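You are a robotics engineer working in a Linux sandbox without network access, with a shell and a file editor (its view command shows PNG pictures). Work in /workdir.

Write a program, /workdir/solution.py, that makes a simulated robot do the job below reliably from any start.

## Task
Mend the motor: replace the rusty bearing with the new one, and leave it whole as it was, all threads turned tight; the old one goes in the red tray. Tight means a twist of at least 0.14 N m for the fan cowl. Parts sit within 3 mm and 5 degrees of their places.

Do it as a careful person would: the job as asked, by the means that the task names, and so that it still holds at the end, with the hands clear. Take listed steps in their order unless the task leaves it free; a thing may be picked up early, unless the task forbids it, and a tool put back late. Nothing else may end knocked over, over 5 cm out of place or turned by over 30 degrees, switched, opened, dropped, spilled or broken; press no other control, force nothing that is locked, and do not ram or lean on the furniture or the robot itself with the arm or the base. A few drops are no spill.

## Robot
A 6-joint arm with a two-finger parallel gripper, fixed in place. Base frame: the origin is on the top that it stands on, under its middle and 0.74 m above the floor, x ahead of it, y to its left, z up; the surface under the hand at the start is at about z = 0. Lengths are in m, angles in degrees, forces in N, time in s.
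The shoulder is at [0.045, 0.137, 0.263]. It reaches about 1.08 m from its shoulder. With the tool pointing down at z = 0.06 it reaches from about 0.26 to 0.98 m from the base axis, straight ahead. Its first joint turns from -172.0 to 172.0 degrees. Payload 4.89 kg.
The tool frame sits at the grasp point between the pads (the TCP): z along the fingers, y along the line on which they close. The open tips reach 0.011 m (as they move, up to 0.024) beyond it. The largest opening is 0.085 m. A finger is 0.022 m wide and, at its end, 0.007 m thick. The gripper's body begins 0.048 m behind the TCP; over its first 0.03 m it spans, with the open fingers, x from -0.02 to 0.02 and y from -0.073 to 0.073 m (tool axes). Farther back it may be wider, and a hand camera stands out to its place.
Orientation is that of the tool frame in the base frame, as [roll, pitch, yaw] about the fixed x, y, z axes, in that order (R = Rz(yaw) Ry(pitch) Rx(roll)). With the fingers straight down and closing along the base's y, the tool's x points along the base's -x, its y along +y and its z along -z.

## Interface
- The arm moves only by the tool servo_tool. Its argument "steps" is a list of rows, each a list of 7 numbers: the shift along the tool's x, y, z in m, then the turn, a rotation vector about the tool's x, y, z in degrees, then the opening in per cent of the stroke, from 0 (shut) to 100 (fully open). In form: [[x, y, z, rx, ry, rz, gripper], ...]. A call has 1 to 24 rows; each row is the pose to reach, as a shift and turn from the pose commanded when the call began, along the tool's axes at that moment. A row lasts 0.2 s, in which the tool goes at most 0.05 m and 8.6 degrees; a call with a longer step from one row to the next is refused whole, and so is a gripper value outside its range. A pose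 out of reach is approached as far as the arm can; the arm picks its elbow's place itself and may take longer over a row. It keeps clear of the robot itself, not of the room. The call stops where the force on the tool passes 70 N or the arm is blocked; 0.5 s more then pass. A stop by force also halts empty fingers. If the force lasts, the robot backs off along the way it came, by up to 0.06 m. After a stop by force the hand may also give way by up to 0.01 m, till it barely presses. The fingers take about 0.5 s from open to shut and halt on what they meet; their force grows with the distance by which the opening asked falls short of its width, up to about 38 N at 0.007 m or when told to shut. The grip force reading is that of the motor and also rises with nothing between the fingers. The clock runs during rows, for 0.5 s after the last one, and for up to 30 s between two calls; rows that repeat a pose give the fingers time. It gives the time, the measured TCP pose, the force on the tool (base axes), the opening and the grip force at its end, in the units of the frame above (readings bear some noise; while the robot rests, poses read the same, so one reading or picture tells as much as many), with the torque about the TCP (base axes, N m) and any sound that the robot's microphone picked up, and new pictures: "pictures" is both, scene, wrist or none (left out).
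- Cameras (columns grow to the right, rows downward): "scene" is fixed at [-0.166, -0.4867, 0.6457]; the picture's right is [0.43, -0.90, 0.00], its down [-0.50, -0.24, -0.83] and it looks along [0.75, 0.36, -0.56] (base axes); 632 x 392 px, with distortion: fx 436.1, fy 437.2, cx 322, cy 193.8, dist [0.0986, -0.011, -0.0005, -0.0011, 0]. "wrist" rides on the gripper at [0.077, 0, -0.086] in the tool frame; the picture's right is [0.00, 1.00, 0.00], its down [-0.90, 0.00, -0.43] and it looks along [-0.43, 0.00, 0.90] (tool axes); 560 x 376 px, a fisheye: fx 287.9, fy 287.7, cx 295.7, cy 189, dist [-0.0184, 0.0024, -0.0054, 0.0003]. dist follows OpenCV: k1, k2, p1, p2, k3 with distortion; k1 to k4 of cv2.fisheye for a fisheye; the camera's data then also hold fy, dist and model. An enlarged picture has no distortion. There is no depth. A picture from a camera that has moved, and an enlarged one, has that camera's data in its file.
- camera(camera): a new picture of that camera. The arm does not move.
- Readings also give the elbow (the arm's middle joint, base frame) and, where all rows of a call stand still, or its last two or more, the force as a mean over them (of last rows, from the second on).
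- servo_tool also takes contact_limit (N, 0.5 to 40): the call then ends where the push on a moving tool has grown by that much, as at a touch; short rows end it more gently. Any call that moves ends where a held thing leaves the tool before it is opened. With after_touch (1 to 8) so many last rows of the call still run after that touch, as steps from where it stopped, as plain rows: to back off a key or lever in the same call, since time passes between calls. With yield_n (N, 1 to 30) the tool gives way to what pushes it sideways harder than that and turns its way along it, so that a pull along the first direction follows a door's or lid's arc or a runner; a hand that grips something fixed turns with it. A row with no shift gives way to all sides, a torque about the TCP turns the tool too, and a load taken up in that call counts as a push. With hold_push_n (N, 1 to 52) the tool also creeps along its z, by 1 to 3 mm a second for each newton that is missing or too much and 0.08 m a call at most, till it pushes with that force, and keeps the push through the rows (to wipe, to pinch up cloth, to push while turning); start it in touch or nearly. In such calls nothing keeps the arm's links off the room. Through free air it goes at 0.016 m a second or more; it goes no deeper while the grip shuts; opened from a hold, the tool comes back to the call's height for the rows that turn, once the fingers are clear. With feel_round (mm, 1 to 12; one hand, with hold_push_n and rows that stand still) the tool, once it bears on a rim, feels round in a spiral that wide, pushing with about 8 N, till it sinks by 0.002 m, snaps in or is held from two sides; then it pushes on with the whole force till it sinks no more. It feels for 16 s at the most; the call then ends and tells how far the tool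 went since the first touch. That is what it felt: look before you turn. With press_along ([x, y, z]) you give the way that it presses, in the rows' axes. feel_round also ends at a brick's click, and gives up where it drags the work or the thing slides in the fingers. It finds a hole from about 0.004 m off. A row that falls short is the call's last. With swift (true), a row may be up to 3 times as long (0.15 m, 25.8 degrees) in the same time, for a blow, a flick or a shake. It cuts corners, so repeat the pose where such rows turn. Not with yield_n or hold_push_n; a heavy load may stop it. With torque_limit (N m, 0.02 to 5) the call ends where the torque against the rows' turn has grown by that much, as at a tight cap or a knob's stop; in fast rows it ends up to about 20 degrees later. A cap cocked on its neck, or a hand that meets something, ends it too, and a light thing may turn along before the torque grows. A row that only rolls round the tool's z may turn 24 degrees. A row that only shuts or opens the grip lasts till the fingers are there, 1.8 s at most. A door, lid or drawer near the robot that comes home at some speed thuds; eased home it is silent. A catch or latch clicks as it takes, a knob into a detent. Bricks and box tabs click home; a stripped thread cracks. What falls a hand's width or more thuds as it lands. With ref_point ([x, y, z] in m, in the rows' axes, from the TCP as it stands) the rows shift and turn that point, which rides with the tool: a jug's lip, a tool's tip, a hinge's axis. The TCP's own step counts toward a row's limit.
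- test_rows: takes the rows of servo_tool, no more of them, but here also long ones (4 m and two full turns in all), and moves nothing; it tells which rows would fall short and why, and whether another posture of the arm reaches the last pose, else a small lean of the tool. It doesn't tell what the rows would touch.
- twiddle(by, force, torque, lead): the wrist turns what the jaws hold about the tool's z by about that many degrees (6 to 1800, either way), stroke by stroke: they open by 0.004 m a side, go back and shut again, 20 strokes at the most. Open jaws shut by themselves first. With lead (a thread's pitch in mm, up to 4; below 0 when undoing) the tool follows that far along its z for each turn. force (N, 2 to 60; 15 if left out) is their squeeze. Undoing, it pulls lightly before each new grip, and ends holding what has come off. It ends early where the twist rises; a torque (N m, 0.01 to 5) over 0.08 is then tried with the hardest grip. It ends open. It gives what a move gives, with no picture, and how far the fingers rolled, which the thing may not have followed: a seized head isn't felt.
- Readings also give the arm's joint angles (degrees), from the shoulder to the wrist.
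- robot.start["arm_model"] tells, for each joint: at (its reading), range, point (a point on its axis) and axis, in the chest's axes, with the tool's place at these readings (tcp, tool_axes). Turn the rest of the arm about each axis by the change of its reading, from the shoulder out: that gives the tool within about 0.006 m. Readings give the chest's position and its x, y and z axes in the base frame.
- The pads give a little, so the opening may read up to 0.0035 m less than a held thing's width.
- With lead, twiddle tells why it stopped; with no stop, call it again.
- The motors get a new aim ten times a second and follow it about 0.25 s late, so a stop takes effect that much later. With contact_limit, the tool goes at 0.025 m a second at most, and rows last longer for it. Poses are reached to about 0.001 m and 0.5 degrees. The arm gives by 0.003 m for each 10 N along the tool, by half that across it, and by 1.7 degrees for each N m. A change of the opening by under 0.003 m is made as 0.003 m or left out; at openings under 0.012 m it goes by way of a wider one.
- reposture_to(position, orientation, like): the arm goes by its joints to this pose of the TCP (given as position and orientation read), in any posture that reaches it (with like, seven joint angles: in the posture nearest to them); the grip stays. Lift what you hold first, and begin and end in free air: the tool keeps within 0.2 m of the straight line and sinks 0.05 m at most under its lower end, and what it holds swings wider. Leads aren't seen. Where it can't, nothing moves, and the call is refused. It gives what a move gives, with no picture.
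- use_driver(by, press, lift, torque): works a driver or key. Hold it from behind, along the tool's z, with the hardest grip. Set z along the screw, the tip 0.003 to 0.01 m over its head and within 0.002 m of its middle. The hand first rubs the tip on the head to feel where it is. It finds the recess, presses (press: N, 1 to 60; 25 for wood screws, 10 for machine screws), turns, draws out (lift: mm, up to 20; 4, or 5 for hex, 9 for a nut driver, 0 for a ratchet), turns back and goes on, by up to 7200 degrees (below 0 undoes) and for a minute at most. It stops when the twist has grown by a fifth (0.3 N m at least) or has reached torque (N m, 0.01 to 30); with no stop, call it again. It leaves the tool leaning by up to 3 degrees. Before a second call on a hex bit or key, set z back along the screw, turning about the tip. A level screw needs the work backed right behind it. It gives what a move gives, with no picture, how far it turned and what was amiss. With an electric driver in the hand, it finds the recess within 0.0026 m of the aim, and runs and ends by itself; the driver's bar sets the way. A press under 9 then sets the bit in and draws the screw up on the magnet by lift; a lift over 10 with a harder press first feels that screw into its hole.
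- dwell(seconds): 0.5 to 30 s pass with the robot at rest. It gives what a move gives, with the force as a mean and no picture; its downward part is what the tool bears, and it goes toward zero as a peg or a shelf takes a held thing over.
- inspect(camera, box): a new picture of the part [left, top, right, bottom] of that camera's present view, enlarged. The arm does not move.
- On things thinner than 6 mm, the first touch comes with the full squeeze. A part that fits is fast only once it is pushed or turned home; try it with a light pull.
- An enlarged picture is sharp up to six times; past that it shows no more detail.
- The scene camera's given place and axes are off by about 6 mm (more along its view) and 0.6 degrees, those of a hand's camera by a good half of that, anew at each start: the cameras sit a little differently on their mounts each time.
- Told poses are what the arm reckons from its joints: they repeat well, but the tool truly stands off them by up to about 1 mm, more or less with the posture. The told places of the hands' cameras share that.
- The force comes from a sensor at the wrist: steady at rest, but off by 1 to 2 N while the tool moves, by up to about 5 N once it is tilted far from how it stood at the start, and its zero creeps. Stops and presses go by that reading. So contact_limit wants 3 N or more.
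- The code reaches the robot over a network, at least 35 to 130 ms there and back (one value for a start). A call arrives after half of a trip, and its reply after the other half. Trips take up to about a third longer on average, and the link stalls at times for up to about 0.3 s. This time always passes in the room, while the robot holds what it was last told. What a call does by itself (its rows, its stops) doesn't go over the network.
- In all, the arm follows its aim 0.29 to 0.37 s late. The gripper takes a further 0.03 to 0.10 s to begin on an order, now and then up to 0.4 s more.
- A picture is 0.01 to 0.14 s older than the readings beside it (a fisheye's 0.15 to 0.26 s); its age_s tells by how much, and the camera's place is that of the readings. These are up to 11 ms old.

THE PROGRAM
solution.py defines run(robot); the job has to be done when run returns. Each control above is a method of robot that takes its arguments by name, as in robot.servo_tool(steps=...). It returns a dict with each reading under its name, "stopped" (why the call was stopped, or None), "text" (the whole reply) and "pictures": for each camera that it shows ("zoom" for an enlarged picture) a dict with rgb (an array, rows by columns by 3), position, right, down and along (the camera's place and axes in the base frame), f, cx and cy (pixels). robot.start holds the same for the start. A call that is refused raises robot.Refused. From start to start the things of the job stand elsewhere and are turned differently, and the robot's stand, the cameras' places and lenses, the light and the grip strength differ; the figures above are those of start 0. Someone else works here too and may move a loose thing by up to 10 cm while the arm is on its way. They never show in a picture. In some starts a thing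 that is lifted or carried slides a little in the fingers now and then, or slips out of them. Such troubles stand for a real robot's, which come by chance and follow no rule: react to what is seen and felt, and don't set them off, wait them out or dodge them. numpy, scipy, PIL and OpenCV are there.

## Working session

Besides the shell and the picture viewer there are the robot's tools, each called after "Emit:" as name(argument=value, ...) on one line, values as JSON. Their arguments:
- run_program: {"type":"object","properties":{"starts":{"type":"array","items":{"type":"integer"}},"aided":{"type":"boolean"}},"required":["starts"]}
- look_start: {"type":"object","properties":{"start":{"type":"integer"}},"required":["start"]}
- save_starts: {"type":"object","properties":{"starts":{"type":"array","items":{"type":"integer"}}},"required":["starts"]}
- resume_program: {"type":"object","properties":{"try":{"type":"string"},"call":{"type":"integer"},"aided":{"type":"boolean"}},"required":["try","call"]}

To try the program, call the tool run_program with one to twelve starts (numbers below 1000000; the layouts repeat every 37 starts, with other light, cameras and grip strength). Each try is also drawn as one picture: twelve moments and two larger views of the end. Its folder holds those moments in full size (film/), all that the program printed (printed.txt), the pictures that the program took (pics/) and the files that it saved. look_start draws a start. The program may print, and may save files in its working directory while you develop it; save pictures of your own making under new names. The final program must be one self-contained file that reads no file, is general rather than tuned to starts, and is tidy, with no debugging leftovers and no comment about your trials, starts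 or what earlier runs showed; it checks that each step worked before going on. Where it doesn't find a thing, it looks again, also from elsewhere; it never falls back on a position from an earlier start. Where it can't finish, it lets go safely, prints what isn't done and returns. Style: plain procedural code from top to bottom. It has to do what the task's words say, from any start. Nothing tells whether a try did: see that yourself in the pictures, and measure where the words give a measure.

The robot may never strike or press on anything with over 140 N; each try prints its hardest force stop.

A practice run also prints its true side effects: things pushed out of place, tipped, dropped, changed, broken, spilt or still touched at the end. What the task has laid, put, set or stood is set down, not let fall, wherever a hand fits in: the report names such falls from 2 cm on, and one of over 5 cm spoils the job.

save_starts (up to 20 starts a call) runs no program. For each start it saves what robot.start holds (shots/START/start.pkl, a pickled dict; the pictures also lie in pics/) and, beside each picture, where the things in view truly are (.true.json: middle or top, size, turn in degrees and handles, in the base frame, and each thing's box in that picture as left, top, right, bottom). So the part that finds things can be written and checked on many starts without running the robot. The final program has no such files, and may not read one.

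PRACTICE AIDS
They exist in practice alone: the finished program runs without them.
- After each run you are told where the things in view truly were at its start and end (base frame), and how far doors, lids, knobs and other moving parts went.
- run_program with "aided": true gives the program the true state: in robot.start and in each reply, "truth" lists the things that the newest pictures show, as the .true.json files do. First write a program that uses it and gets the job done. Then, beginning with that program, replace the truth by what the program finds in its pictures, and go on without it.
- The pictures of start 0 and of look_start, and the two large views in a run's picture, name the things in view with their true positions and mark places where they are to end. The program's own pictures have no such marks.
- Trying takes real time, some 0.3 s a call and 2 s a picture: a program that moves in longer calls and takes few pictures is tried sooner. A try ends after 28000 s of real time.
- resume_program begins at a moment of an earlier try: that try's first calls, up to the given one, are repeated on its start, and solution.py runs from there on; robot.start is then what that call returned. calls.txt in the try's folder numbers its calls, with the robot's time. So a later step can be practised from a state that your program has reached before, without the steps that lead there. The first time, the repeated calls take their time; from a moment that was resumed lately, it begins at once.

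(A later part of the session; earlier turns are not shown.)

Emit:
run_program(starts=[2,3,5,6,7,8,9,10,12,13,14,15], aided=true)

```text
start 2: the program ran to its end; ended at 470 s after 249 calls; force stops 0; side effects: none; picture: runs/012_start2/film.png
truly, at the start (base frame, m): new bearing middle [0.613, -0.275, 0.009], turned 21.0 degrees; motor fan middle [0.55, -0.115, 0.129], turned 0.0 degrees; fan cowl middle [0.55, -0.115, 0.116], turned 0.0 degrees; red tray top [0.31, -0.14, 0.004], turned 0.0 degrees; white spares tray middle [0.613, -0.275, 0.007], turned 21.0 degrees; red tray middle [0.31, -0.14, 0.015], turned 0.0 degrees
truly, at the end (base frame, m): rear end shield middle [0.55, -0.115, 0.108], turned -1.0 degrees; motor fan middle [0.55, -0.115, 0.129], turned 0.0 degrees; fan cowl middle [0.55, -0.115, 0.116], turned -1.0 degrees; rusty bearing middle [0.33, -0.14, 0.009], turned 58.0 degrees; red tray top [0.31, -0.14, 0.004], turned 0.0 degrees; leaflet middle [0.499, 0.119, 0.133], turned 10.0 degrees; white spares tray middle [0.613, -0.275, 0.007], turned 21.0 degrees; red tray middle [0.31, -0.14, 0.015], turned 0.0 degrees
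LOST at fetch shield
DONE

start 3: the program ran to its end; ended at 354 s after 213 calls; force stops 1, the hardest at 85 N; side effects: rm fan is still touched; picture: runs/012_start3/film.png
truly, at the start (base frame, m): new bearing middle [0.564, -0.345, 0.009], turned -28.0 degrees; motor fan middle [0.45, -0.215, 0.129], turned 0.0 degrees; fan cowl middle [0.45, -0.215, 0.116], turned 0.0 degrees; red tray top [0.21, -0.24, 0.004], turned 0.0 degrees; white spares tray middle [0.564, -0.345, 0.007], turned -28.0 degrees; leaflet middle [0.409, 0.007, 0.133], turned 4.0 degrees
truly, at the end (base frame, m): rear end shield middle [0.45, -0.215, 0.108], turned 0.0 degrees; motor fan middle [0.45, -0.215, 0.129], turned -4.0 degrees; fan cowl middle [0.41, -0.385, 0.028], turned 0.0 degrees; rusty bearing middle [0.229, -0.247, 0.009], turned 74.0 degrees; red tray top [0.21, -0.24, 0.004], turned 0.0 degrees; leaflet middle [0.481, -0.041, 0.133], turned 12.0 degrees; white spares tray middle [0.564, -0.345, 0.007], turned -28.0 degrees; red tray middle [0.21, -0.24, 0.015], turned 0.0 degrees
SHORT 35.9, 89.9, -2.6]
elbow: [0.102, -0.0341, 0.6849]
joints allow a turn about the tool's z of: [170.0, -170.0]
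chest position: [-0.0, 0.0, 0.2631]
chest axes: [[1.0, 0.0, 0.0001], [0.0, 1.0, 0.0], [-0.0001, 0.0, 1.0]]
stops so far: 1, the hardest at 85 N
stopped in row 2: the force on the tool passed its limit at 85 N (the readings are from after the stop); the commanded pose is now the measured one

start 5: the program ran to its end; ended at 3 s after 3 calls; force stops 1, the hardest at 110 N; side effects: none; picture: runs/012_start5/film.png
truly, at the start (base frame, m): new bearing middle [0.725, -0.275, 0.009], turned 36.0 degrees; motor fan middle [0.5, -0.215, 0.129], turned 0.0 degrees; fan cowl middle [0.5, -0.215, 0.116], turned 0.0 degrees; red tray top [0.26, -0.24, 0.004], turned 0.0 degrees
truly, at the end (base frame, m): new bearing middle [0.725, -0.275, 0.009], turned 36.0 degrees; motor fan middle [0.5, -0.215, 0.129], turned 0.0 degrees; fan cowl middle [0.5, -0.215, 0.116], turned 0.0 degrees; red tray top [0.26, -0.24, 0.004], turned 0.0 degrees; leaflet middle [0.413, 0.049, 0.133], turned -3.0 degrees
SHORT 
elbow: [0.1161, 0.028, 0.6831]
joints allow a turn about the tool's z of: [140.0, -200.0]
chest position: [-0.0001, 0.0, 0.263]
chest axes: [[1.0, -0.0001, -0.0001], [0.0001, 1.0, -0.0001], [0.0001, 0.0001, 1.0]]
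stops so far: 1, the hardest at 110 N
stopped in row 6: the force on the tool passed its limit at 110 N (the readings are from after the stop); the commanded pose is now the measured one

start 6: the program ran to its end; ended at 316 s after 181 calls; force stops 1, the hardest at 70 N; side effects: rm shield is still touched; picture: runs/012_start6/film.png
truly, at the start (base frame, m): new bearing middle [0.407, -0.625, 0.009], turned -58.0 degrees; motor fan middle [0.343, -0.435, 0.129], turned -45.0 degrees; fan cowl middle [0.343, -0.435, 0.116], turned -45.0 degrees; red tray top [0.156, -0.283, 0.004], turned -45.0 degrees; red tray middle [0.156, -0.283, 0.015], turned -45.0 degrees; white spares tray middle [0.407, -0.625, 0.007], turned -58.0 degrees; leaflet middle [0.537, -0.251, 0.133], turned -46.0 degrees
truly, at the end (base frame, m): new bearing middle [0.343, -0.435, 0.111], turned -58.0 degrees; rear end shield middle [0.343, -0.435, 0.108], turned -43.0 degrees; motor fan middle [0.145, -0.477, 0.007], turned -46.0 degrees; fan cowl middle [0.222, -0.554, 0.028], turned -47.0 degrees; rusty bearing middle [0.155, -0.304, 0.009], turned 57.0 degrees; red tray top [0.156, -0.283, 0.004], turned -45.0 degrees; white spares tray middle [0.407, -0.625, 0.007], turned -58.0 degrees; leaflet middle [0.537, -0.251, 0.133], turned -46.0 degrees; red tray middle [0.156, -0.283, 0.015], turned -45.0 degrees
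SHORT 18.5, 136.3, 89.9, 0.9]
elbow: [0.1069, -0.121, 0.6679]
joints allow a turn about the tool's z of: [170.0, -170.0]
chest position: [0.0002, 0.0, 0.263]
chest axes: [[1.0, 0.0, 0.0], [0.0, 1.0, 0.0], [0.0, 0.0, 1.0]]
stops so far: 1, the hardest at 70 N
stopped in row 2: the force on the tool passed its limit at 70 N (the readings are from after the stop); the commanded pose is now the measured one

start 7: the program ran to its end; ended at 453 s after 246 calls; force stops 0; side effects: none; picture: runs/012_start7/film.png
truly, at the start (base frame, m): new bearing middle [0.268, -0.371, 0.008], turned 73.0 degrees; motor fan middle [0.165, -0.6, 0.129], turned 90.0 degrees; fan cowl middle [0.165, -0.6, 0.116], turned 90.0 degrees; red tray top [0.19, -0.84, 0.004], turned 90.0 degrees; leaflet middle [-0.068, -0.476, 0.133], turned 73.0 degrees
truly, at the end (base frame, m): rear end shield middle [0.165, -0.6, 0.108], turned 90.0 degrees; motor fan middle [0.165, -0.6, 0.129], turned 91.0 degrees; fan cowl middle [0.165, -0.6, 0.116], turned 90.0 degrees; rusty bearing middle [0.191, -0.84, 0.008], turned 90.0 degrees; red tray top [0.19, -0.84, 0.004], turned 90.0 degrees; leaflet middle [-0.068, -0.476, 0.133], turned 73.0 degrees; red tray middle [0.19, -0.84, 0.015], turned 90.0 degrees; white spares tray middle [0.268, -0.371, 0.007], turned 73.0 degrees
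DONE

start 8: the program ran to its end; ended at 366 s after 214 calls; force stops 1, the hardest at 73 N; side effects: rm fan is still touched; picture: runs/012_start8/film.png
truly, at the start (base frame, m): new bearing middle [0.616, -0.207, 0.009], turned -9.0 degrees; motor fan middle [0.45, -0.215, 0.129], turned 0.0 degrees; fan cowl middle [0.45, -0.215, 0.116], turned 0.0 degrees; red tray top [0.21, -0.24, 0.004], turned 0.0 degrees; leaflet middle [0.465, 0.039, 0.133], turned -3.0 degrees; red tray middle [0.21, -0.24, 0.015], turned 0.0 degrees; white spares tray middle [0.616, -0.207, 0.007], turned -9.0 degrees
truly, at the end (base frame, m): rear end shield middle [0.45, -0.215, 0.108], turned -4.0 degrees; motor fan middle [0.45, -0.215, 0.129], turned -5.0 degrees; fan cowl middle [0.449, -0.385, 0.028], turned 0.0 degrees; rusty bearing middle [0.228, -0.248, 0.009], turned 74.0 degrees; red tray top [0.21, -0.24, 0.004], turned 0.0 degrees; white spares tray middle [0.616, -0.207, 0.007], turned -9.0 degrees; leaflet middle [0.465, 0.039, 0.133], turned -3.0 degrees; red tray middle [0.21, -0.24, 0.015], turned 0.0 degrees
SHORT  89.9, -2.5]
elbow: [0.102, -0.0339, 0.6849]
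joints allow a turn about the tool's z of: [170.0, -170.0]
chest position: [-0.0002, 0.0001, 0.263]
chest axes: [[1.0, -0.0001, 0.0], [0.0001, 1.0, 0.0], [0.0, 0.0, 1.0]]
stops so far: 1, the hardest at 73 N
stopped in row 2: the force on the tool passed its limit at 73 N (the readings are from after the stop); the commanded pose is now the measured one

start 9: the program ran to its end; ended at 483 s after 249 calls; force stops 0; side effects: none; picture: runs/012_start9/film.png
truly, at the start (base frame, m): new bearing middle [0.77, -0.136, 0.009], turned -22.0 degrees; motor fan middle [0.6, -0.165, 0.129], turned 0.0 degrees; fan cowl middle [0.6, -0.165, 0.116], turned 0.0 degrees; red tray top [0.36, -0.19, 0.004], turned 0.0 degrees; leaflet middle [0.534, 0.099, 0.133], turned -4.0 degrees; red tray middle [0.36, -0.19, 0.015], turned 0.0 degrees
truly, at the end (base frame, m): rear end shield middle [0.6, -0.165, 0.108], turned 0.0 degrees; motor fan middle [0.6, -0.165, 0.129], turned 0.0 degrees; fan cowl middle [0.6, -0.165, 0.116], turned 0.0 degrees; rusty bearing middle [0.36, -0.191, 0.009], turned 0.0 degrees; red tray top [0.36, -0.19, 0.004], turned 0.0 degrees; white spares tray middle [0.77, -0.136, 0.007], turned -22.0 degrees; leaflet middle [0.534, 0.099, 0.133], turned -4.0 degrees; red tray middle [0.36, -0.19, 0.015], turned 0.0 degrees
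DONE

start 10: the program ran to its end; ended at 238 s after 122 calls; force stops 0; side effects: none; picture: runs/012_start10/film.png
truly, at the start (base frame, m): new bearing middle [0.773, -0.119, 0.009], turned 12.0 degrees; motor fan middle [0.6, -0.165, 0.129], turned 0.0 degrees; fan cowl middle [0.6, -0.165, 0.116], turned 0.0 degrees; red tray top [0.36, -0.19, 0.004], turned 0.0 degrees; leaflet middle [0.535, 0.067, 0.133], turned 2.0 degrees
truly, at the end (base frame, m): new bearing middle [0.773, -0.119, 0.009], turned 12.0 degrees; rear end shield middle [0.709, -0.336, 0.012], turned -2.0 degrees; motor fan middle [0.489, -0.336, 0.007], turned 0.0 degrees; fan cowl middle [0.599, -0.336, 0.028], turned -1.0 degrees; rusty bearing middle [0.6, -0.165, 0.116], turned 5.0 degrees; red tray top [0.36, -0.19, 0.004], turned 0.0 degrees; white spares tray middle [0.773, -0.119, 0.007], turned 12.0 degrees; leaflet middle [0.535, 0.067, 0.133], turned 2.0 degrees; red tray middle [0.36, -0.19, 0.015], turned 0.0 degrees
PULL FAILED old

start 12: the program ran to its end; ended at 468 s after 238 calls; force stops 0; side effects: none; picture: runs/012_start12/film.png
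truly, at the start (base frame, m): new bearing middle [0.718, -0.225, 0.009], turned -12.0 degrees; motor fan middle [0.55, -0.115, 0.129], turned 0.0 degrees; fan cowl middle [0.55, -0.115, 0.116], turned 0.0 degrees; red tray top [0.31, -0.14, 0.004], turned 0.0 degrees; leaflet middle [0.598, 0.111, 0.133], turned 19.0 degrees; red tray middle [0.31, -0.14, 0.015], turned 0.0 degrees
truly, at the end (base frame, m): rear end shield middle [0.55, -0.115, 0.108], turned 0.0 degrees; motor fan middle [0.55, -0.115, 0.129], turned 0.0 degrees; fan cowl middle [0.55, -0.115, 0.116], turned -15.0 degrees; rusty bearing middle [0.329, -0.14, 0.009], turned 58.0 degrees; red tray top [0.31, -0.14, 0.004], turned 0.0 degrees; leaflet middle [0.598, 0.111, 0.133], turned 19.0 degrees; white spares tray middle [0.719, -0.225, 0.007], turned -12.0 degrees; red tray middle [0.31, -0.14, 0.015], turned 0.0 degrees
DONE

start 13: the program ran to its end; ended at 462 s after 244 calls; force stops 0; side effects: none; picture: runs/012_start13/film.png
truly, at the start (base frame, m): new bearing middle [0.692, -0.305, 0.009], turned 17.0 degrees; motor fan middle [0.5, -0.215, 0.129], turned 0.0 degrees; fan cowl middle [0.5, -0.215, 0.116], turned 0.0 degrees; red tray top [0.26, -0.24, 0.004], turned 0.0 degrees; red tray middle [0.26, -0.24, 0.015], turned 0.0 degrees
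truly, at the end (base frame, m): rear end shield middle [0.5, -0.215, 0.108], turned -5.0 degrees; motor fan middle [0.5, -0.215, 0.129], turned -2.0 degrees; fan cowl middle [0.5, -0.215, 0.116], turned 0.0 degrees; rusty bearing middle [0.28, -0.244, 0.009], turned 71.0 degrees; red tray top [0.26, -0.24, 0.004], turned 0.0 degrees; white spares tray middle [0.693, -0.305, 0.007], turned 17.0 degrees; red tray middle [0.26, -0.24, 0.015], turned 0.0 degrees; leaflet middle [0.553, 0.084, 0.133], turned -13.0 degrees
DONE

start 14: the program ran to its end; ended at 210 s after 101 calls; force stops 0; side effects: rm old is still touched; picture: runs/012_start14/film.png
truly, at the start (base frame, m): new bearing middle [0.331, -0.68, 0.009], turned -31.0 degrees; motor fan middle [0.272, -0.435, 0.129], turned -45.0 degrees; fan cowl middle [0.272, -0.435, 0.116], turned -45.0 degrees; red tray top [0.085, -0.283, 0.004], turned -45.0 degrees
truly, at the end (base frame, m): new bearing middle [0.331, -0.68, 0.009], turned -31.0 degrees; rear end shield middle [0.181, -0.668, 0.012], turned -45.0 degrees; motor fan middle [0.074, -0.477, 0.007], turned -44.0 degrees; fan cowl middle [0.152, -0.555, 0.028], turned -45.0 degrees; rusty bearing middle [0.089, -0.305, 0.19], turned 62.0 degrees; red tray top [0.085, -0.283, 0.004], turned -45.0 degrees; red tray middle [0.085, -0.283, 0.015], turned -45.0 degrees; leaflet middle [0.487, -0.347, 0.133], turned -52.0 degrees
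SHORT rce: 37.5
joint angles: [-110.7, -22.1, 0.0, 143.6, 121.7, 90.0, -138.5]
elbow: [0.1231, 0.1469, 0.6569]
out of reach, approached as far as the arm can: row 14 (row 14: the arm would meet the robot's body; short by 0.004 m and 2.0 degrees)
joints allow a turn about the tool's z of: [310.0, -30.0]
chest position: [0.0001, -0.0, 0.2629]
chest axes: [[1.0, 0.0, 0.0], [0.0, 1.0, 0.0], [0.0, 0.0, 1.0]]

start 15: the program ran to its end; ended at 461 s after 246 calls; force stops 0; side effects: none; picture: runs/012_start15/film.png
truly, at the start (base frame, m): new bearing middle [0.346, -0.33, 0.009], turned -142.0 degrees; motor fan middle [0.55, -0.285, 0.129], turned -180.0 degrees; fan cowl middle [0.55, -0.285, 0.116], turned -180.0 degrees; red tray top [0.79, -0.26, 0.004], turned -180.0 degrees; white spares tray middle [0.346, -0.33, 0.007], turned -142.0 degrees
truly, at the end (base frame, m): rear end shield middle [0.55, -0.285, 0.108], turned 179.0 degrees; motor fan middle [0.55, -0.285, 0.129], turned -180.0 degrees; fan cowl middle [0.55, -0.285, 0.116], turned 180.0 degrees; rusty bearing middle [0.79, -0.26, 0.009], turned -180.0 degrees; red tray top [0.79, -0.26, 0.004], turned -180.0 degrees; white spares tray middle [0.346, -0.33, 0.007], turned -142.0 degrees; red tray middle [0.79, -0.26, 0.015], turned -180.0 degrees; leaflet middle [0.67, -0.562, 0.133], turned -166.0 degrees
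DONE
```

```bash
cd /workdir; for d in runs/012_*; do echo -n "$d: "; grep -E '^(PULL|GAP|SNAP|LOST|TIPPED|DONE|cowl|SHORT)' $d/log.txt | sed 's/ peak//; s/ grip.*//' | cut -c1-60 | tr '\n' ';'; grep -m1 'grip\]' $d/log.txt | grep -o 'gf=[0-9.]*'; done
```

```text
runs/012_start10: PULL fan 22.2;PULL shield 19.9;PULL old 53.4;PULL FAILED old;gf=44.4
runs/012_start12: PULL fan 11.3;PULL shield 14.5;PULL old 22.1;GAP new 0.0133;GAP new 0.0099;GAP shield 0.0016;SNAP shield 25.8 29.0;GAP fan 0.0138;GAP fan 0.0013;SNAP fan 18.6 22.3;GAP cowl 0.0181;GAP cowl 0.0027;DONE;gf=45.4
runs/012_start13: PULL fan 15.9;PULL shield 15.6;PULL old 19.1;GAP new 0.0137;GAP new 0.0093;GAP shield 0.0109;GAP shield 0.0048;SNAP shield 26.7 29.1;GAP fan 0.0148;GAP fan 0.0006;GAP cowl 0.0028;DONE;gf=49.5
runs/012_start14: PULL fan 21.1;PULL shield 16.0;PULL old 20.0;SHORT rce: 37.5;gf=37.4
runs/012_start15: PULL fan 22.2;PULL shield 18.3;PULL old 19.5;GAP new 0.0142;GAP new 0.011;GAP shield 0.0095;GAP shield 0.0011;SNAP shield 27.4 30.6;GAP fan 0.0014;SNAP fan 31.4 34.7;GAP cowl 0.0032;DONE;gf=46.0
runs/012_start2: PULL fan 15.5;PULL shield 15.3;PULL old 10.7;GAP new 0.0145;GAP new 0.0124;LOST at fetch shield;GAP shield 0.0016;SNAP shield 17.7 21.2;GAP fan 0.0014;SNAP fan 18.5 21.7;GAP cowl 0.0025;DONE;gf=43.5
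runs/012_start3: PULL fan 15.4;PULL shield 12.3;PULL old 18.4;GAP new 0.0148;GAP new 0.0127;GAP shield 0.0008;SNAP shield 19.4 22.7;GAP fan 0.0134;GAP fan 0.0013;SNAP fan 25.3 25.9;SHORT 35.9, 89.9, -2.6];gf=47.2
runs/012_start5: SHORT ;runs/012_start6: PULL fan 22.2;PULL shield 19.0;PULL old 23.0;GAP new 0.0148;GAP new 0.0125;GAP shield 0.0095;GAP shield 0.001;SNAP shield 25.6 28.5;SHORT 18.5, 136.3, 89.9, 0.9];gf=35.9
runs/012_start7: PULL fan 15.1;PULL shield 15.5;PULL old 19.3;GAP new 0.0142;GAP new 0.0131;GAP shield 0.0012;SNAP shield 23.4 26.1;GAP fan 0.0017;SNAP fan 21.3 21.7;GAP cowl 0.0031;DONE;gf=46.7
runs/012_start8: PULL fan 24.3;PULL shield 11.0;PULL old 16.0;GAP new 0.0148;GAP new 0.0123;GAP shield 0.0115;GAP shield 0.0019;SNAP shield 18.6 21.5;GAP fan 0.0147;GAP fan 0.0017;SNAP fan 35.1 39.8;SHORT  89.9, -2.5];gf=41.6
runs/012_start9: PULL fan 21.0;PULL shield 20.7;PULL old 21.6;GAP new 0.0137;GAP new 0.0114;GAP shield 0.0017;SNAP shield 32.4 34.3;GAP fan 0.0145;GAP fan 0.0019;SNAP fan 37.6 36.6;GAP cowl 0.0034;DONE;gf=45.4
```

```bash
cd /workdir; ls; ls dev runs; cat dev/aided.py
```

```text
dev
pics
runs
shots
solution.py
start0
dev:
aided.py
build.sh
e1.py
e2.py
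e3.py
e4.py
e5.py
e6.py
e7.py
e8.py
lib.py
mont.py
ortho0.py
pr.sh

runs:
002_start0
003_start0
004_start0
005_start0
006_start0
007_start0
008_start0
009_start0
010_start0
011_start1
011_start11
011_start14
011_start4
012_start10
012_start12
012_start13
012_start14
012_start15
012_start2
012_start3
012_start5
012_start6
012_start7
012_start8
012_start9
import numpy as np, cv2, pickle
from scipy.spatial.transform import Rotation as Rot
np.set_printoptions(precision=4, suppress=True, linewidth=200)
S = {}
import builtins
LOG = open('log.txt', 'w')
def print(*a):
    builtins.print(*a, file=LOG, flush=True)
    if str(a[0]).startswith(('LOST', 'TIPPED', 'DONE', 'PULL FAILED', 'cowl not', 'SHORT')): builtins.print(*a)
PARTS = {'cowl': ('fan cowl', 0.056, 0.056, 0.088, 0.040), 'fan': ('motor fan', 0.046, 0.014, 0.122, 0.0235),
         'shield': ('rear end shield', 0.050, 0.023, 0.096, 0.0235), 'old': ('rusty bearing', 0.030, 0.009, 0.106, 0.0248),
         'new': ('new bearing', 0.030, 0.009, 0.106, 0.0248)}
def pos(): return np.array(S['r']['position'])
def rot(): return Rot.from_euler('xyz', S['r']['orientation'], degrees=True)
def down(yaw): return Rot.from_euler('xyz', [180, 0, 180 + yaw], degrees=True)
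def show(tag, r):
    extra = [l[:110] for l in r['text'].split('\n') if not l.startswith(('time_s', 'position', 'orientation', 'wrist_force', 'moment', 'grip_width', 'grasp_force', 'joint', 'elbow', 'chest', 'mean force'))]
    print(f"[{tag}] t={r.get('time_s')} p={r.get('position')} o={r.get('orientation')} F={r.get('wrist_force')} M={r.get('moment')} w={r.get('grip_width')} gf={r.get('grasp_force')} {extra}")
def call(name, tag='', **kw):
    r = getattr(S['robot'], name)(**kw)
    S['r'] = r
    show(tag or name, r)
    return r
def go(p, R=None, grip=None, step=0.04, hold=0, tag='go', **kw):
    p = np.array(p, float); R = S['R'] if R is None else R
    if grip is not None: S['grip'] = grip
    while True:
        p0, R0 = S['p'], S['R']
        d = R0.inv().apply(p - p0); w = np.degrees((R0.inv() * R).as_rotvec())
        n = int(max(1, np.ceil(np.linalg.norm(d) / step - 1e-6), np.ceil(np.linalg.norm(w) / 8)))
        k = min(n, 24)
        rows = [[*(d * i / n), *(w * i / n), S['grip']] for i in range(1, k + 1)]
        rows += [rows[-1]] * min(hold, 24 - k)
        r = call('servo_tool', tag, steps=[[float(v) for v in row] for row in rows], **kw)
        if 'out of reach' in r['text'] or 'passed its limit' in r['text']:
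            print('SHORT', r['text'][-400:]); snap('short', 'scene'); raise SystemExit
        if r['stopped'] and 'measured one' in r['stopped']:
            S['p'], S['R'] = pos(), rot()
        elif r['stopped']:
            f = np.clip((pos() - p0) @ (p - p0) / max(1e-12, (p - p0) @ (p - p0)), 0, 1)
            S['p'], S['R'] = p0 + f * (p - p0), R0 * Rot.from_rotvec(np.radians(w * f))
        else:
            S['p'], S['R'] = p0 + (p - p0) * k / n, R0 * Rot.from_rotvec(np.radians(w * k / n))
        if k == n or r['stopped']: return r
def goz(z, **kw): return go([*S['p'][:2], z], **kw)
def grip(g): return go(S['p'], grip=g, hold=1, tag='grip')
def project(pic, P):
    d = np.atleast_2d(P) - pic['position']
    c = np.stack([d @ pic['right'], d @ pic['down'], d @ pic['along']], -1)
    K = np.array([[pic['f'], 0, pic['cx']], [0, pic.get('fy', pic['f']), pic['cy']], [0, 0, 1]])
    if pic.get('model') == 'fisheye':
        return cv2.fisheye.projectPoints(c[None], np.zeros(3), np.zeros(3), K, np.array(pic['dist'], float))[0].reshape(-1, 2)
    return cv2.projectPoints(c, np.zeros(3), np.zeros(3), K, np.array(pic.get('dist', [0] * 5), float))[0].reshape(-1, 2)
def snap(name, cam='wrist', P=None, radius=0.04):
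    if P is None:
        r = S['robot'].camera(camera=cam)
    else:
        w = S['wrist']; R = rot() * w['R'].inv()
        pic = dict(w['pic'], position=pos() + R.apply(w['pic']['position'] - w['p']), **{k: R.apply(w['pic'][k]) for k in ('right', 'down', 'along')})
        u, v = project(pic, np.array(P, float))[0]; h = radius / np.linalg.norm(np.array(P) - pic['position']) * pic['f']
        r = S['robot'].inspect(camera='wrist', box=[int(max(0, u - h)), int(max(0, v - h)), int(min(560, u + h)), int(min(376, v + h))])
    pic = list(r['pictures'].values())[0]
    S['n'] += 1
    pickle.dump(dict(pic, tcp=pos(), ori=S['r']['orientation'], truth=r.get('truth'), w=S['r']['grip_width']), open(f"{S['n']:02d}_{name}.pkl", 'wb'))
    note(r, name)
    return pic
def note(r, name=''):
    for t in r.get('truth', []):
        if 'centre' in t:
            o = S['T'].get(t['name'])
            if o is None or np.abs(np.array(o['centre']) - t['centre']).max() > 0.0015 or abs(o['tilt'] - t['tilt']) > 1:
                print('   true', name, t['name'], t['centre'], 'yaw', t['yaw'], 'tilt', t['tilt'], 'rel', (np.array(t['centre']) - pos()).round(4))
            S['T'][t['name']] = t
        else: S['T']['tray'] = t
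def true(part): return np.array(S['T'][PARTS[part][0]]['centre'])
def opening(w): return min(100, w / 0.085 * 100)
def travel(xy, z, R=None):
    if S['p'][2] < z - 0.001: goz(z)
    go([*xy, max(z, S['p'][2])], R)
    if S['p'][2] > z + 0.001: goz(z)
def held(part): return abs(S['r']['grip_width'] - PARTS[part][1]) < 0.004
def put(part, xy, floor=0.0, R=None):
    name, dia, h, seat, reach = PARTS[part]
    travel(xy, 0.21, R)
    snap(part + '_carried', P=pos() - [0, 0, reach - h], radius=dia * 0.75)
    if not held(part): print('LOST', part); snap('lost'); snap('lost_scene', 'scene'); return False
    goz(floor + reach + 0.015, step=0.01)
    goz(floor + reach - 0.006, step=0.002, contact_limit=4, tag='setdown')
    if not held(part): print('LOST', part); snap('lost'); snap('lost_scene', 'scene'); return False
    grip(opening(dia + 0.015))
    goz(floor + h + 0.06)
    snap(part + '_parked', P=[*xy, floor + h], radius=dia * 0.9)
    return True
def pull(part):
    name, dia, h, seat, reach = PARTS[part]
    m = S['m']
    travel(m, 0.21, down(S['yaw']))
    goz(0.18, grip=opening(dia + 0.02))
    snap(part + '_seated', P=[*m, seat + h], radius=dia * 0.9)
    goz(seat + reach, step=0.004, contact_limit=6)
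    grip(0)
    snap(part + '_gripped', P=[*m, seat + h], radius=dia * 0.75)
    z0 = pos()[2]; peak = 0
    goz(S['p'][2] + 0.003, step=0.001, hold=1, tag='pull')
    for i in range(30):
        r = goz(S['p'][2] + 0.0012, step=0.0012, hold=1, tag='pull')
        peak = max(peak, -r['wrist_force'][2])
        if 'pop' in r['text'] or r['stopped'] or (pos()[2] - z0 > 0.004 and r['wrist_force'][2] > -3): break
    print('PULL', part, 'peak', peak, 'grip', r['grasp_force'])
    goz(0.175, step=0.005)
    snap(part + '_pulled', P=pos() - [0, 0, reach - h], radius=dia * 0.75)
    return held(part)
def fetch(part):
    name, dia, h, seat, reach = PARTS[part]
    for attempt in range(3):
        travel(true(part)[:2], 0.21, down(S['yaw']))
        snap(part + '_over')
        c = true(part)
        if S['T'][name]['tilt'] > 10: print('TIPPED', part); return False
        go([*c[:2], c[2] + h / 2 + 0.06], grip=opening(dia + 0.025))
        snap(part + '_look', P=c + [0, 0, h / 2], radius=dia * 0.9)
        if np.linalg.norm(true(part) - c) > 0.004: continue
        floor = 0.004 if part == 'new' else 0
        go([*true(part)[:2], floor + reach], step=0.004, contact_limit=5)
        grip(0)
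        if held(part):
            goz(0.21)
            if held(part): return True
        print('LOST at fetch', part); snap('lost'); snap('lost_scene', 'scene')
    return False
def fit(part):
    name, dia, h, seat, reach = PARTS[part]
    m = S['m']
    for attempt in range(3):
        if not fetch(part): return False
        travel(m, 0.21, down(S['yaw']))
        goz(0.138 + reach + 0.012)
        snap(part + '_inhand', P=pos() - [0, 0, reach - h], radius=dia * 0.75)
        if held(part): break
        print('LOST', part); snap('lost'); snap('lost_scene', 'scene')
    rel = true(part) - pos()
    if np.abs(rel[:2]).max() > 0.0015: go([*(m - rel[:2]), S['p'][2]])
    reach = h / 2 - rel[2]
    r = goz(seat + reach - 0.002, step=0.003, contact_limit=4, tag='insert')
    gap = pos()[2] - reach - seat
    print('GAP', part, round(gap, 4))
    if gap > 0.0045:
        go(S['p'], hold=3, hold_push_n=14, feel_round=3, tag='feel')
        print('GAP', part, round(pos()[2] - reach - seat, 4))
    if part == 'cowl':
        r = call('twiddle', by=1440, lead=2, force=30, torque=0.25)
        S['p'], S['R'] = pos(), rot(); S['grip'] = opening(r['grip_width'])
        grip(0)
        for i in range(6):
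            r = go(S['p'], S['R'] * Rot.from_rotvec([0, 0, np.radians(0.5)]), hold=2, tag='twist')
            if abs(r['moment'][2]) > 0.3: break
        grip(100)
        goz(0.21)
        snap('done')
        return True
    grip(opening(dia + 0.015))
    goz(0.18)
    snap(part + '_loose', P=[*m, seat + h], radius=dia * 0.9)
    go([*m, 0.175], grip=opening({'new': 0.014, 'shield': 0.019, 'fan': 0.014}[part]), hold=2)
    goz(seat + h + 0.02, step=0.003, contact_limit=4, tag='touch')
    peak = 0
    for i in range(40):
        r = goz(S['p'][2] - 0.0015, step=0.0015, hold=1, tag='press')
        if 'snap' in r['text']: print('SNAP', part, peak, r['wrist_force'][2])
        peak = r['wrist_force'][2]
        if peak > 50 or r['stopped']: break
    goz(pos()[2] + 0.003, step=0.005)
    goz(0.18)
    snap(part + '_home', P=[*m, seat + h], radius=dia * 0.9)
    print('HOME', part, S['T'][name]['foot_top_z'], S['T'][name]['tilt'])
    return True
def run(robot):
    try: job(robot)
    except SystemExit: pass
def job(robot):
    S.update(robot=robot, r=robot.start, n=0, grip=100, T={})
    S['p'], S['R'] = pos(), rot()
    S['wrist'] = dict(pic=robot.start['pictures']['wrist'], p=pos(), R=rot())
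    note(robot.start)
    m = S['m'] = true('cowl')[:2]
    a = np.radians(S['T']['fan cowl']['yaw']); B = np.array([[np.cos(a), -np.sin(a)], [np.sin(a), np.cos(a)]])
    S['yaw'] = yaw = np.degrees(np.arctan2(m[1], m[0] - 0.06)) - 15
    travel(m, 0.36, down(yaw))
    snap('high'); snap('scene', 'scene')
    for dy in (90, 0, -90):
        go([*m, 0.36], down(yaw + dy)); snap('high')
    goz(0.2)
    for dy in (-90, 0, 90):
        go([*m, 0.2], down(yaw + dy)); snap('cal', P=[*m, 0.144], radius=0.045)
    go([*m, 0.2], down(yaw))
    taken = [true('new')[:2]]; spots = {}
    for part in ('cowl', 'fan', 'shield'):
        cands = [m + B @ [x, y] for x in np.arange(-0.15, 0.2, 0.01) for y in np.arange(-0.3, -0.16, 0.01)]
        cands = [c for c in cands if np.linalg.norm(c - taken[0]) > 0.15 and all(np.linalg.norm(c - t) > 0.11 for t in taken) and np.linalg.norm(c - S['T']['tray']['top'][:2]) > 0.17 and np.linalg.norm(c - [0.06, 0]) > 0.38]
        spots[part] = min(cands, key=lambda c: np.linalg.norm(c - m)); taken.append(spots[part])
    goz(0.128, step=0.005, contact_limit=6)
    grip(0)
    snap('cowl_gripped', P=[*m, 0.144], radius=0.042)
    r = call('twiddle', by=-1440, lead=-2, force=30, torque=0.6)
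    S['p'], S['R'] = pos(), rot(); S['grip'] = 0
    if not held('cowl'): print('cowl not off'); return
    goz(0.195, step=0.005)
    snap('cowl_pulled', P=pos() + [0, 0, 0.016], radius=0.042)
    if not put('cowl', spots['cowl'], R=down(yaw)): return
    for part in ('fan', 'shield'):
        if not pull(part): print('PULL FAILED', part); snap('lost'); snap('lost_scene', 'scene'); return
        if not put(part, spots[part]): return
    if not pull('old'): print('PULL FAILED old'); snap('lost'); snap('lost_scene', 'scene'); return
    t = np.array(S['T']['tray']['top'][:2]); R = None
    if np.linalg.norm(t) < 0.36:
        away = t - np.clip(t, [-0.11, -0.22], [0.16, 0.12]); away /= np.linalg.norm(away)
        t = t + 0.02 * away
        R = down(30)
    if not put('old', t, 0.004, R): return
    for part in ('new', 'shield', 'fan', 'cowl'):
        if not fit(part): return
    snap('end', 'scene')
    print('DONE')
```

```bash
cd /workdir; cat dev/lib.py; cat dev/mont.py; cat dev/pr.sh; cat dev/ortho0.py; ls runs/012_start5 runs/012_start5/*/ | head -100
```

```text
import numpy as np, cv2, pickle
from scipy.spatial.transform import Rotation as Rot
from PIL import Image
np.set_printoptions(precision=4, suppress=True, linewidth=200)
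S = {}
def init(robot):
    S['robot'] = robot; S['r'] = robot.start; S['n'] = 0
    S['grip'] = 100
def pos(): return np.array(S['r']['position'])
def rot(): return Rot.from_euler('xyz', S['r']['orientation'], degrees=True)
def down(yaw): return Rot.from_euler('xyz', [180, 0, 180 + yaw], degrees=True)
def show(tag, r):
    t = r['text']
    extra = [l for l in t.split('\n') if not l.startswith(('time_s', 'position', 'orientation', 'wrist_force', 'moment', 'grip_width', 'grasp_force', 'joint angles', 'elbow', 'chest'))]
    print(f"[{tag}] t={r.get('time_s')} p={r.get('position')} o={r.get('orientation')} F={r.get('wrist_force')} M={r.get('moment')} w={r.get('grip_width')} gf={r.get('grasp_force')} j6={r.get('joint angles',[0])[-1]} stop={r['stopped']} {extra}")
def call(name, tag='', **kw):
    r = getattr(S['robot'], name)(**kw)
    if 'position' in r: S['r'] = r
    show(tag or name, r)
    return r
def servo(rows, tag='', **kw):
    S['grip'] = rows[-1][6]
    return call('servo_tool', tag, steps=[[float(v) for v in row] for row in rows], **kw)
def move(p, R=None, grip=None, step=0.04, tag='move', **kw):
    p = np.array(p, float)
    R = rot() if R is None else R
    grip = S['grip'] if grip is None else grip
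    while True:
        d = rot().inv().apply(p - pos())
        w = np.degrees((rot().inv() * R).as_rotvec())
        n = int(max(1, np.ceil(np.linalg.norm(d) / step), np.ceil(np.linalg.norm(w) / 8)))
        k = min(n, 24)
        r = servo([[*(d * i / n), *(w * i / n), grip] for i in range(1, k + 1)], tag, **kw)
        if n <= 24 or r['stopped']: return r
def grip(g, tag='grip', **kw):
    return servo([[0, 0, 0, 0, 0, 0, g]] * 2, tag, **kw)
def snap(name, cam='wrist', box=None):
    r = S['robot'].camera(camera=cam) if box is None else S['robot'].inspect(camera=cam, box=[int(b) for b in box])
    pic = list(r['pictures'].values())[0]
    Image.fromarray(pic['rgb']).save(name + '.png')
    pickle.dump(dict(pic, tcp=pos(), ori=S['r']['orientation'], truth=r.get('truth')), open(name + '.pkl', 'wb'))
    if r.get('truth'):
        print('   truth', name, [(t['name'], t.get('centre', t.get('top')), t['size'], t['yaw'], t.get('tilt'), t.get('foot_top_z')) for t in r['truth'] if t['name'] not in ('leaflet', 'red tray', 'white spares tray')])
    return pic
def project(pic, P):
    d = np.atleast_2d(P) - pic['position']
    c = np.stack([d @ pic['right'], d @ pic['down'], d @ pic['along']], -1)
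    K = np.array([[pic['f'], 0, pic['cx']], [0, pic.get('fy', pic['f']), pic['cy']], [0, 0, 1]])
    if pic.get('model') == 'fisheye':
        return cv2.fisheye.projectPoints(c[None], np.zeros(3), np.zeros(3), K, np.array(pic['dist'], float))[0].reshape(-1, 2)
    return cv2.projectPoints(c, np.zeros(3), np.zeros(3), K, np.array(pic.get('dist', [0] * 5), float))[0].reshape(-1, 2)
def zoom_scene(name, P, half=45):
    u, v = project(S['scene'], np.array(P, float))[0]
    return snap(name, 'scene', [max(0, u - half), max(0, v - half * .62), min(632, u + half), min(392, v + half * .62)])
def zoom_wrist(name, P, half=50):
    pic = S['robot'].camera(camera='wrist')['pictures']['wrist']
    u, v = project(pic, np.array(P, float))[0]
    return snap(name, 'wrist', [max(0, u - half), max(0, v - half), min(560, u + half), min(376, v + half)])
def pull(n, d=0.002):
    for i in range(n):
        r = servo([[0, 0, -d / 2, 0, 0, 0, 0], [0, 0, -d, 0, 0, 0, 0], [0, 0, -d, 0, 0, 0, 0], [0, 0, -d, 0, 0, 0, 0]], 'pull')
def park(c, z, safe=0.2, g=100):
    move([*pos()[:2], safe], down(0))
    move([*c, safe], down(0))
    move([*c, z + 0.008], down(0))
    move([*c, z - 0.005], down(0), contact_limit=4, step=0.002)
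    grip(g)
def push(n, d=0.002, fmax=45):
    for i in range(n):
        r = servo([[0, 0, d / 2, 0, 0, 0, 0], [0, 0, d, 0, 0, 0, 0], [0, 0, d, 0, 0, 0, 0], [0, 0, d, 0, 0, 0, 0]], 'push')
        if r['wrist_force'][2] > fmax: break
def settle(p, R):
    for i in range(3):
        if np.linalg.norm(pos() - p) < 0.00025 and np.degrees((rot().inv() * R).magnitude()) < 0.15: break
        move(p, R, tag='settle')
def fetch(c, z, g):
    move([*pos()[:2], 0.22], down(0))
    move([*c, 0.22], down(0), grip=g)
    move([*c, z + 0.03], down(0))
    move([*c, z], down(0), contact_limit=4)
    grip(0)
    move([*c, 0.23], down(0))
import sys
from PIL import Image, ImageDraw
out, cols, *files = sys.argv[1:]
cols=int(cols)
ims=[Image.open(f).convert('RGB') for f in files]
W=max(i.size[0] for i in ims); H=max(i.size[1] for i in ims)
o=Image.new('RGB',(W*cols,H*((len(ims)+cols-1)//cols)))
for k,(m,f) in enumerate(zip(ims,files)):
    o.paste(m,((k%cols)*W,(k//cols)*H)); ImageDraw.Draw(o).text(((k%cols)*W+3,(k//cols)*H+3),f.split('/')[-1],fill=(255,255,0))
o.save(out)
#!/bin/bash
grep -v truth $1/printed.txt | sed -e 's/, "joints allow[^"]*"//; s/"joints allow[^"]*"//' | grep -v '^\[move.*None' | sed -e "s/stop=None//; s/'mean force[^']*'//; s/ gf=[0-9.]* j6=[-0-9.]*//; s/: the force on the tool.*//" | cut -c1-${2:-260}
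import pickle, json, numpy as np, cv2
from lib import project
from PIL import Image
tiles=[]
for i,z in ((0,0.0),(18,0.0),(14,0.0),(4,0.0),(18,0.1),(14,0.1),(8,0.1),(11,0.1)):
    s=pickle.load(open(f'../shots/{i}/start.pkl','rb')); pic=s['pictures']['scene']
    res=0.003
    xs=np.arange(1.0,-0.4,-res); ys=np.arange(0.4,-1.0,-res)
    X,Y=np.meshgrid(xs,ys,indexing='ij')
    P=np.stack([X,Y,np.full_like(X,z)],-1).reshape(-1,3)
    uv=project(pic,P).astype(np.float32)
    d=P-pic['position']; bad=(d@pic['along'])<0.6*np.linalg.norm(d,axis=1)
    uv[bad]=-5
    uv=uv.reshape(*X.shape,2)
    o=cv2.remap(pic['rgb'],uv[...,0],uv[...,1],cv2.INTER_LINEAR)
    o=np.clip(o*1.5,0,255).astype(np.uint8)
    for g in np.arange(-1,1.01,0.1):
        c=(255,255,0) if abs(g)<1e-6 else (90,90,90)
        r=int(round((1.0-g)/res)); cv2.line(o,(0,r),(o.shape[1],r),c,1)
        r=int(round((0.4-g)/res)); cv2.line(o,(r,0),(r,o.shape[0]),c,1)
    cv2.putText(o,f'{i} z={z}',(5,15),0,0.5,(255,255,255))
    tiles.append(o)
Image.fromarray(np.vstack([np.hstack(tiles[:4]),np.hstack(tiles[4:])])).save('../pics/m.png')
runs/012_start5:
01_short.pkl
calls.txt
film
film.png
log.txt
pics
printed.txt
solution.py

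runs/012_start5/film/:
00_0s.png
01_0s.png
02_0s.png
03_3s.png
04_3s.png
05_3s.png
06_3s.png
07_3s.png
08_3s.png
09_3s.png
10_3s.png
11_3s.png

runs/012_start5/pics/:
000_scene.json
000_scene.png
000_wrist.json
000_wrist.png
003_scene.json
003_scene.png
```

```bash
cd /workdir; cat runs/012_start5/log.txt | cut -c1-400; cat runs/012_start5/calls.txt | cut -c1-300; cat shots/5/pics/000_scene.true.json
```

```text
   true  new bearing [0.725, -0.275, 0.009] yaw 36.0 tilt 0 rel [ 0.1928 -0.7222 -0.3438]
   true  motor fan [0.5, -0.215, 0.129] yaw 0.0 tilt 0 rel [-0.0322 -0.6622 -0.2238]
   true  fan cowl [0.5, -0.215, 0.116] yaw 0.0 tilt 0 rel [-0.0322 -0.6622 -0.2368]
[go] t=0.9 p=[0.5324, 0.447, 0.3602] o=[180.0, 0.0, -180.0] F=[0.0, -0.2, 0.1] M=[0.05, 0.02, -0.02] w=0.0851 gf=0.2 []
[go] t=2.8 p=[0.5252, 0.3096, 0.3615] o=[-179.0, -0.3, 172.1] F=[2.1, 5.1, -2.0] M=[-0.18, 0.08, 0.17] w=0.0787 gf=0.1 ['stops so far: 1, the hardest at 110 N', 'stopped in row 6: the force on the tool passed its limit at 110 N (the readings are from after the stop); the ']
SHORT 
elbow: [0.1161, 0.028, 0.6831]
joints allow a turn about the tool's z of: [140.0, -200.0]
chest position: [-0.0001, 0.0, 0.263]
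chest axes: [[1.0, -0.0001, -0.0001], [0.0001, 1.0, -0.0001], [0.0001, 0.0001, 1.0]]
stops so far: 1, the hardest at 110 N
stopped in row 6: the force on the tool passed its limit at 110 N (the readings are from after the stop); the commanded pose is now the measured one
   true short leaflet [0.413, 0.049, 0.133] yaw -3.0 tilt 0 rel [-0.1122 -0.2606 -0.2285]
1 0.9 s servo_tool
2 2.8 s servo_tool
3 2.8 s camera
{"time_s": 0.0, "things": [{"name": "new bearing", "centre": [0.725, -0.275, 0.009], "size": [0.03, 0.03, 0.009], "yaw": 36.0, "tilt": 0, "foot_top_z": [0.004, 0.013], "box": [385, 297, 399, 310]}, {"name": "motor fan", "centre": [0.5, -0.215, 0.129], "size": [0.046, 0.046, 0.014], "yaw": 0.0, "tilt": 0, "foot_top_z": [0.122, 0.136], "box": [350, 191, 369, 200]}, {"name": "fan cowl", "centre": [0.5, -0.215, 0.116], "size": [0.056, 0.056, 0.056], "yaw": 0.0, "tilt": 0, "foot_top_z": [0.088, 0.144], "box": [347, 187, 370, 219]}, {"name": "red tray", "top": [0.26, -0.24, 0.004], "size": [0.116, 0.096], "yaw": 0.0}]}
```

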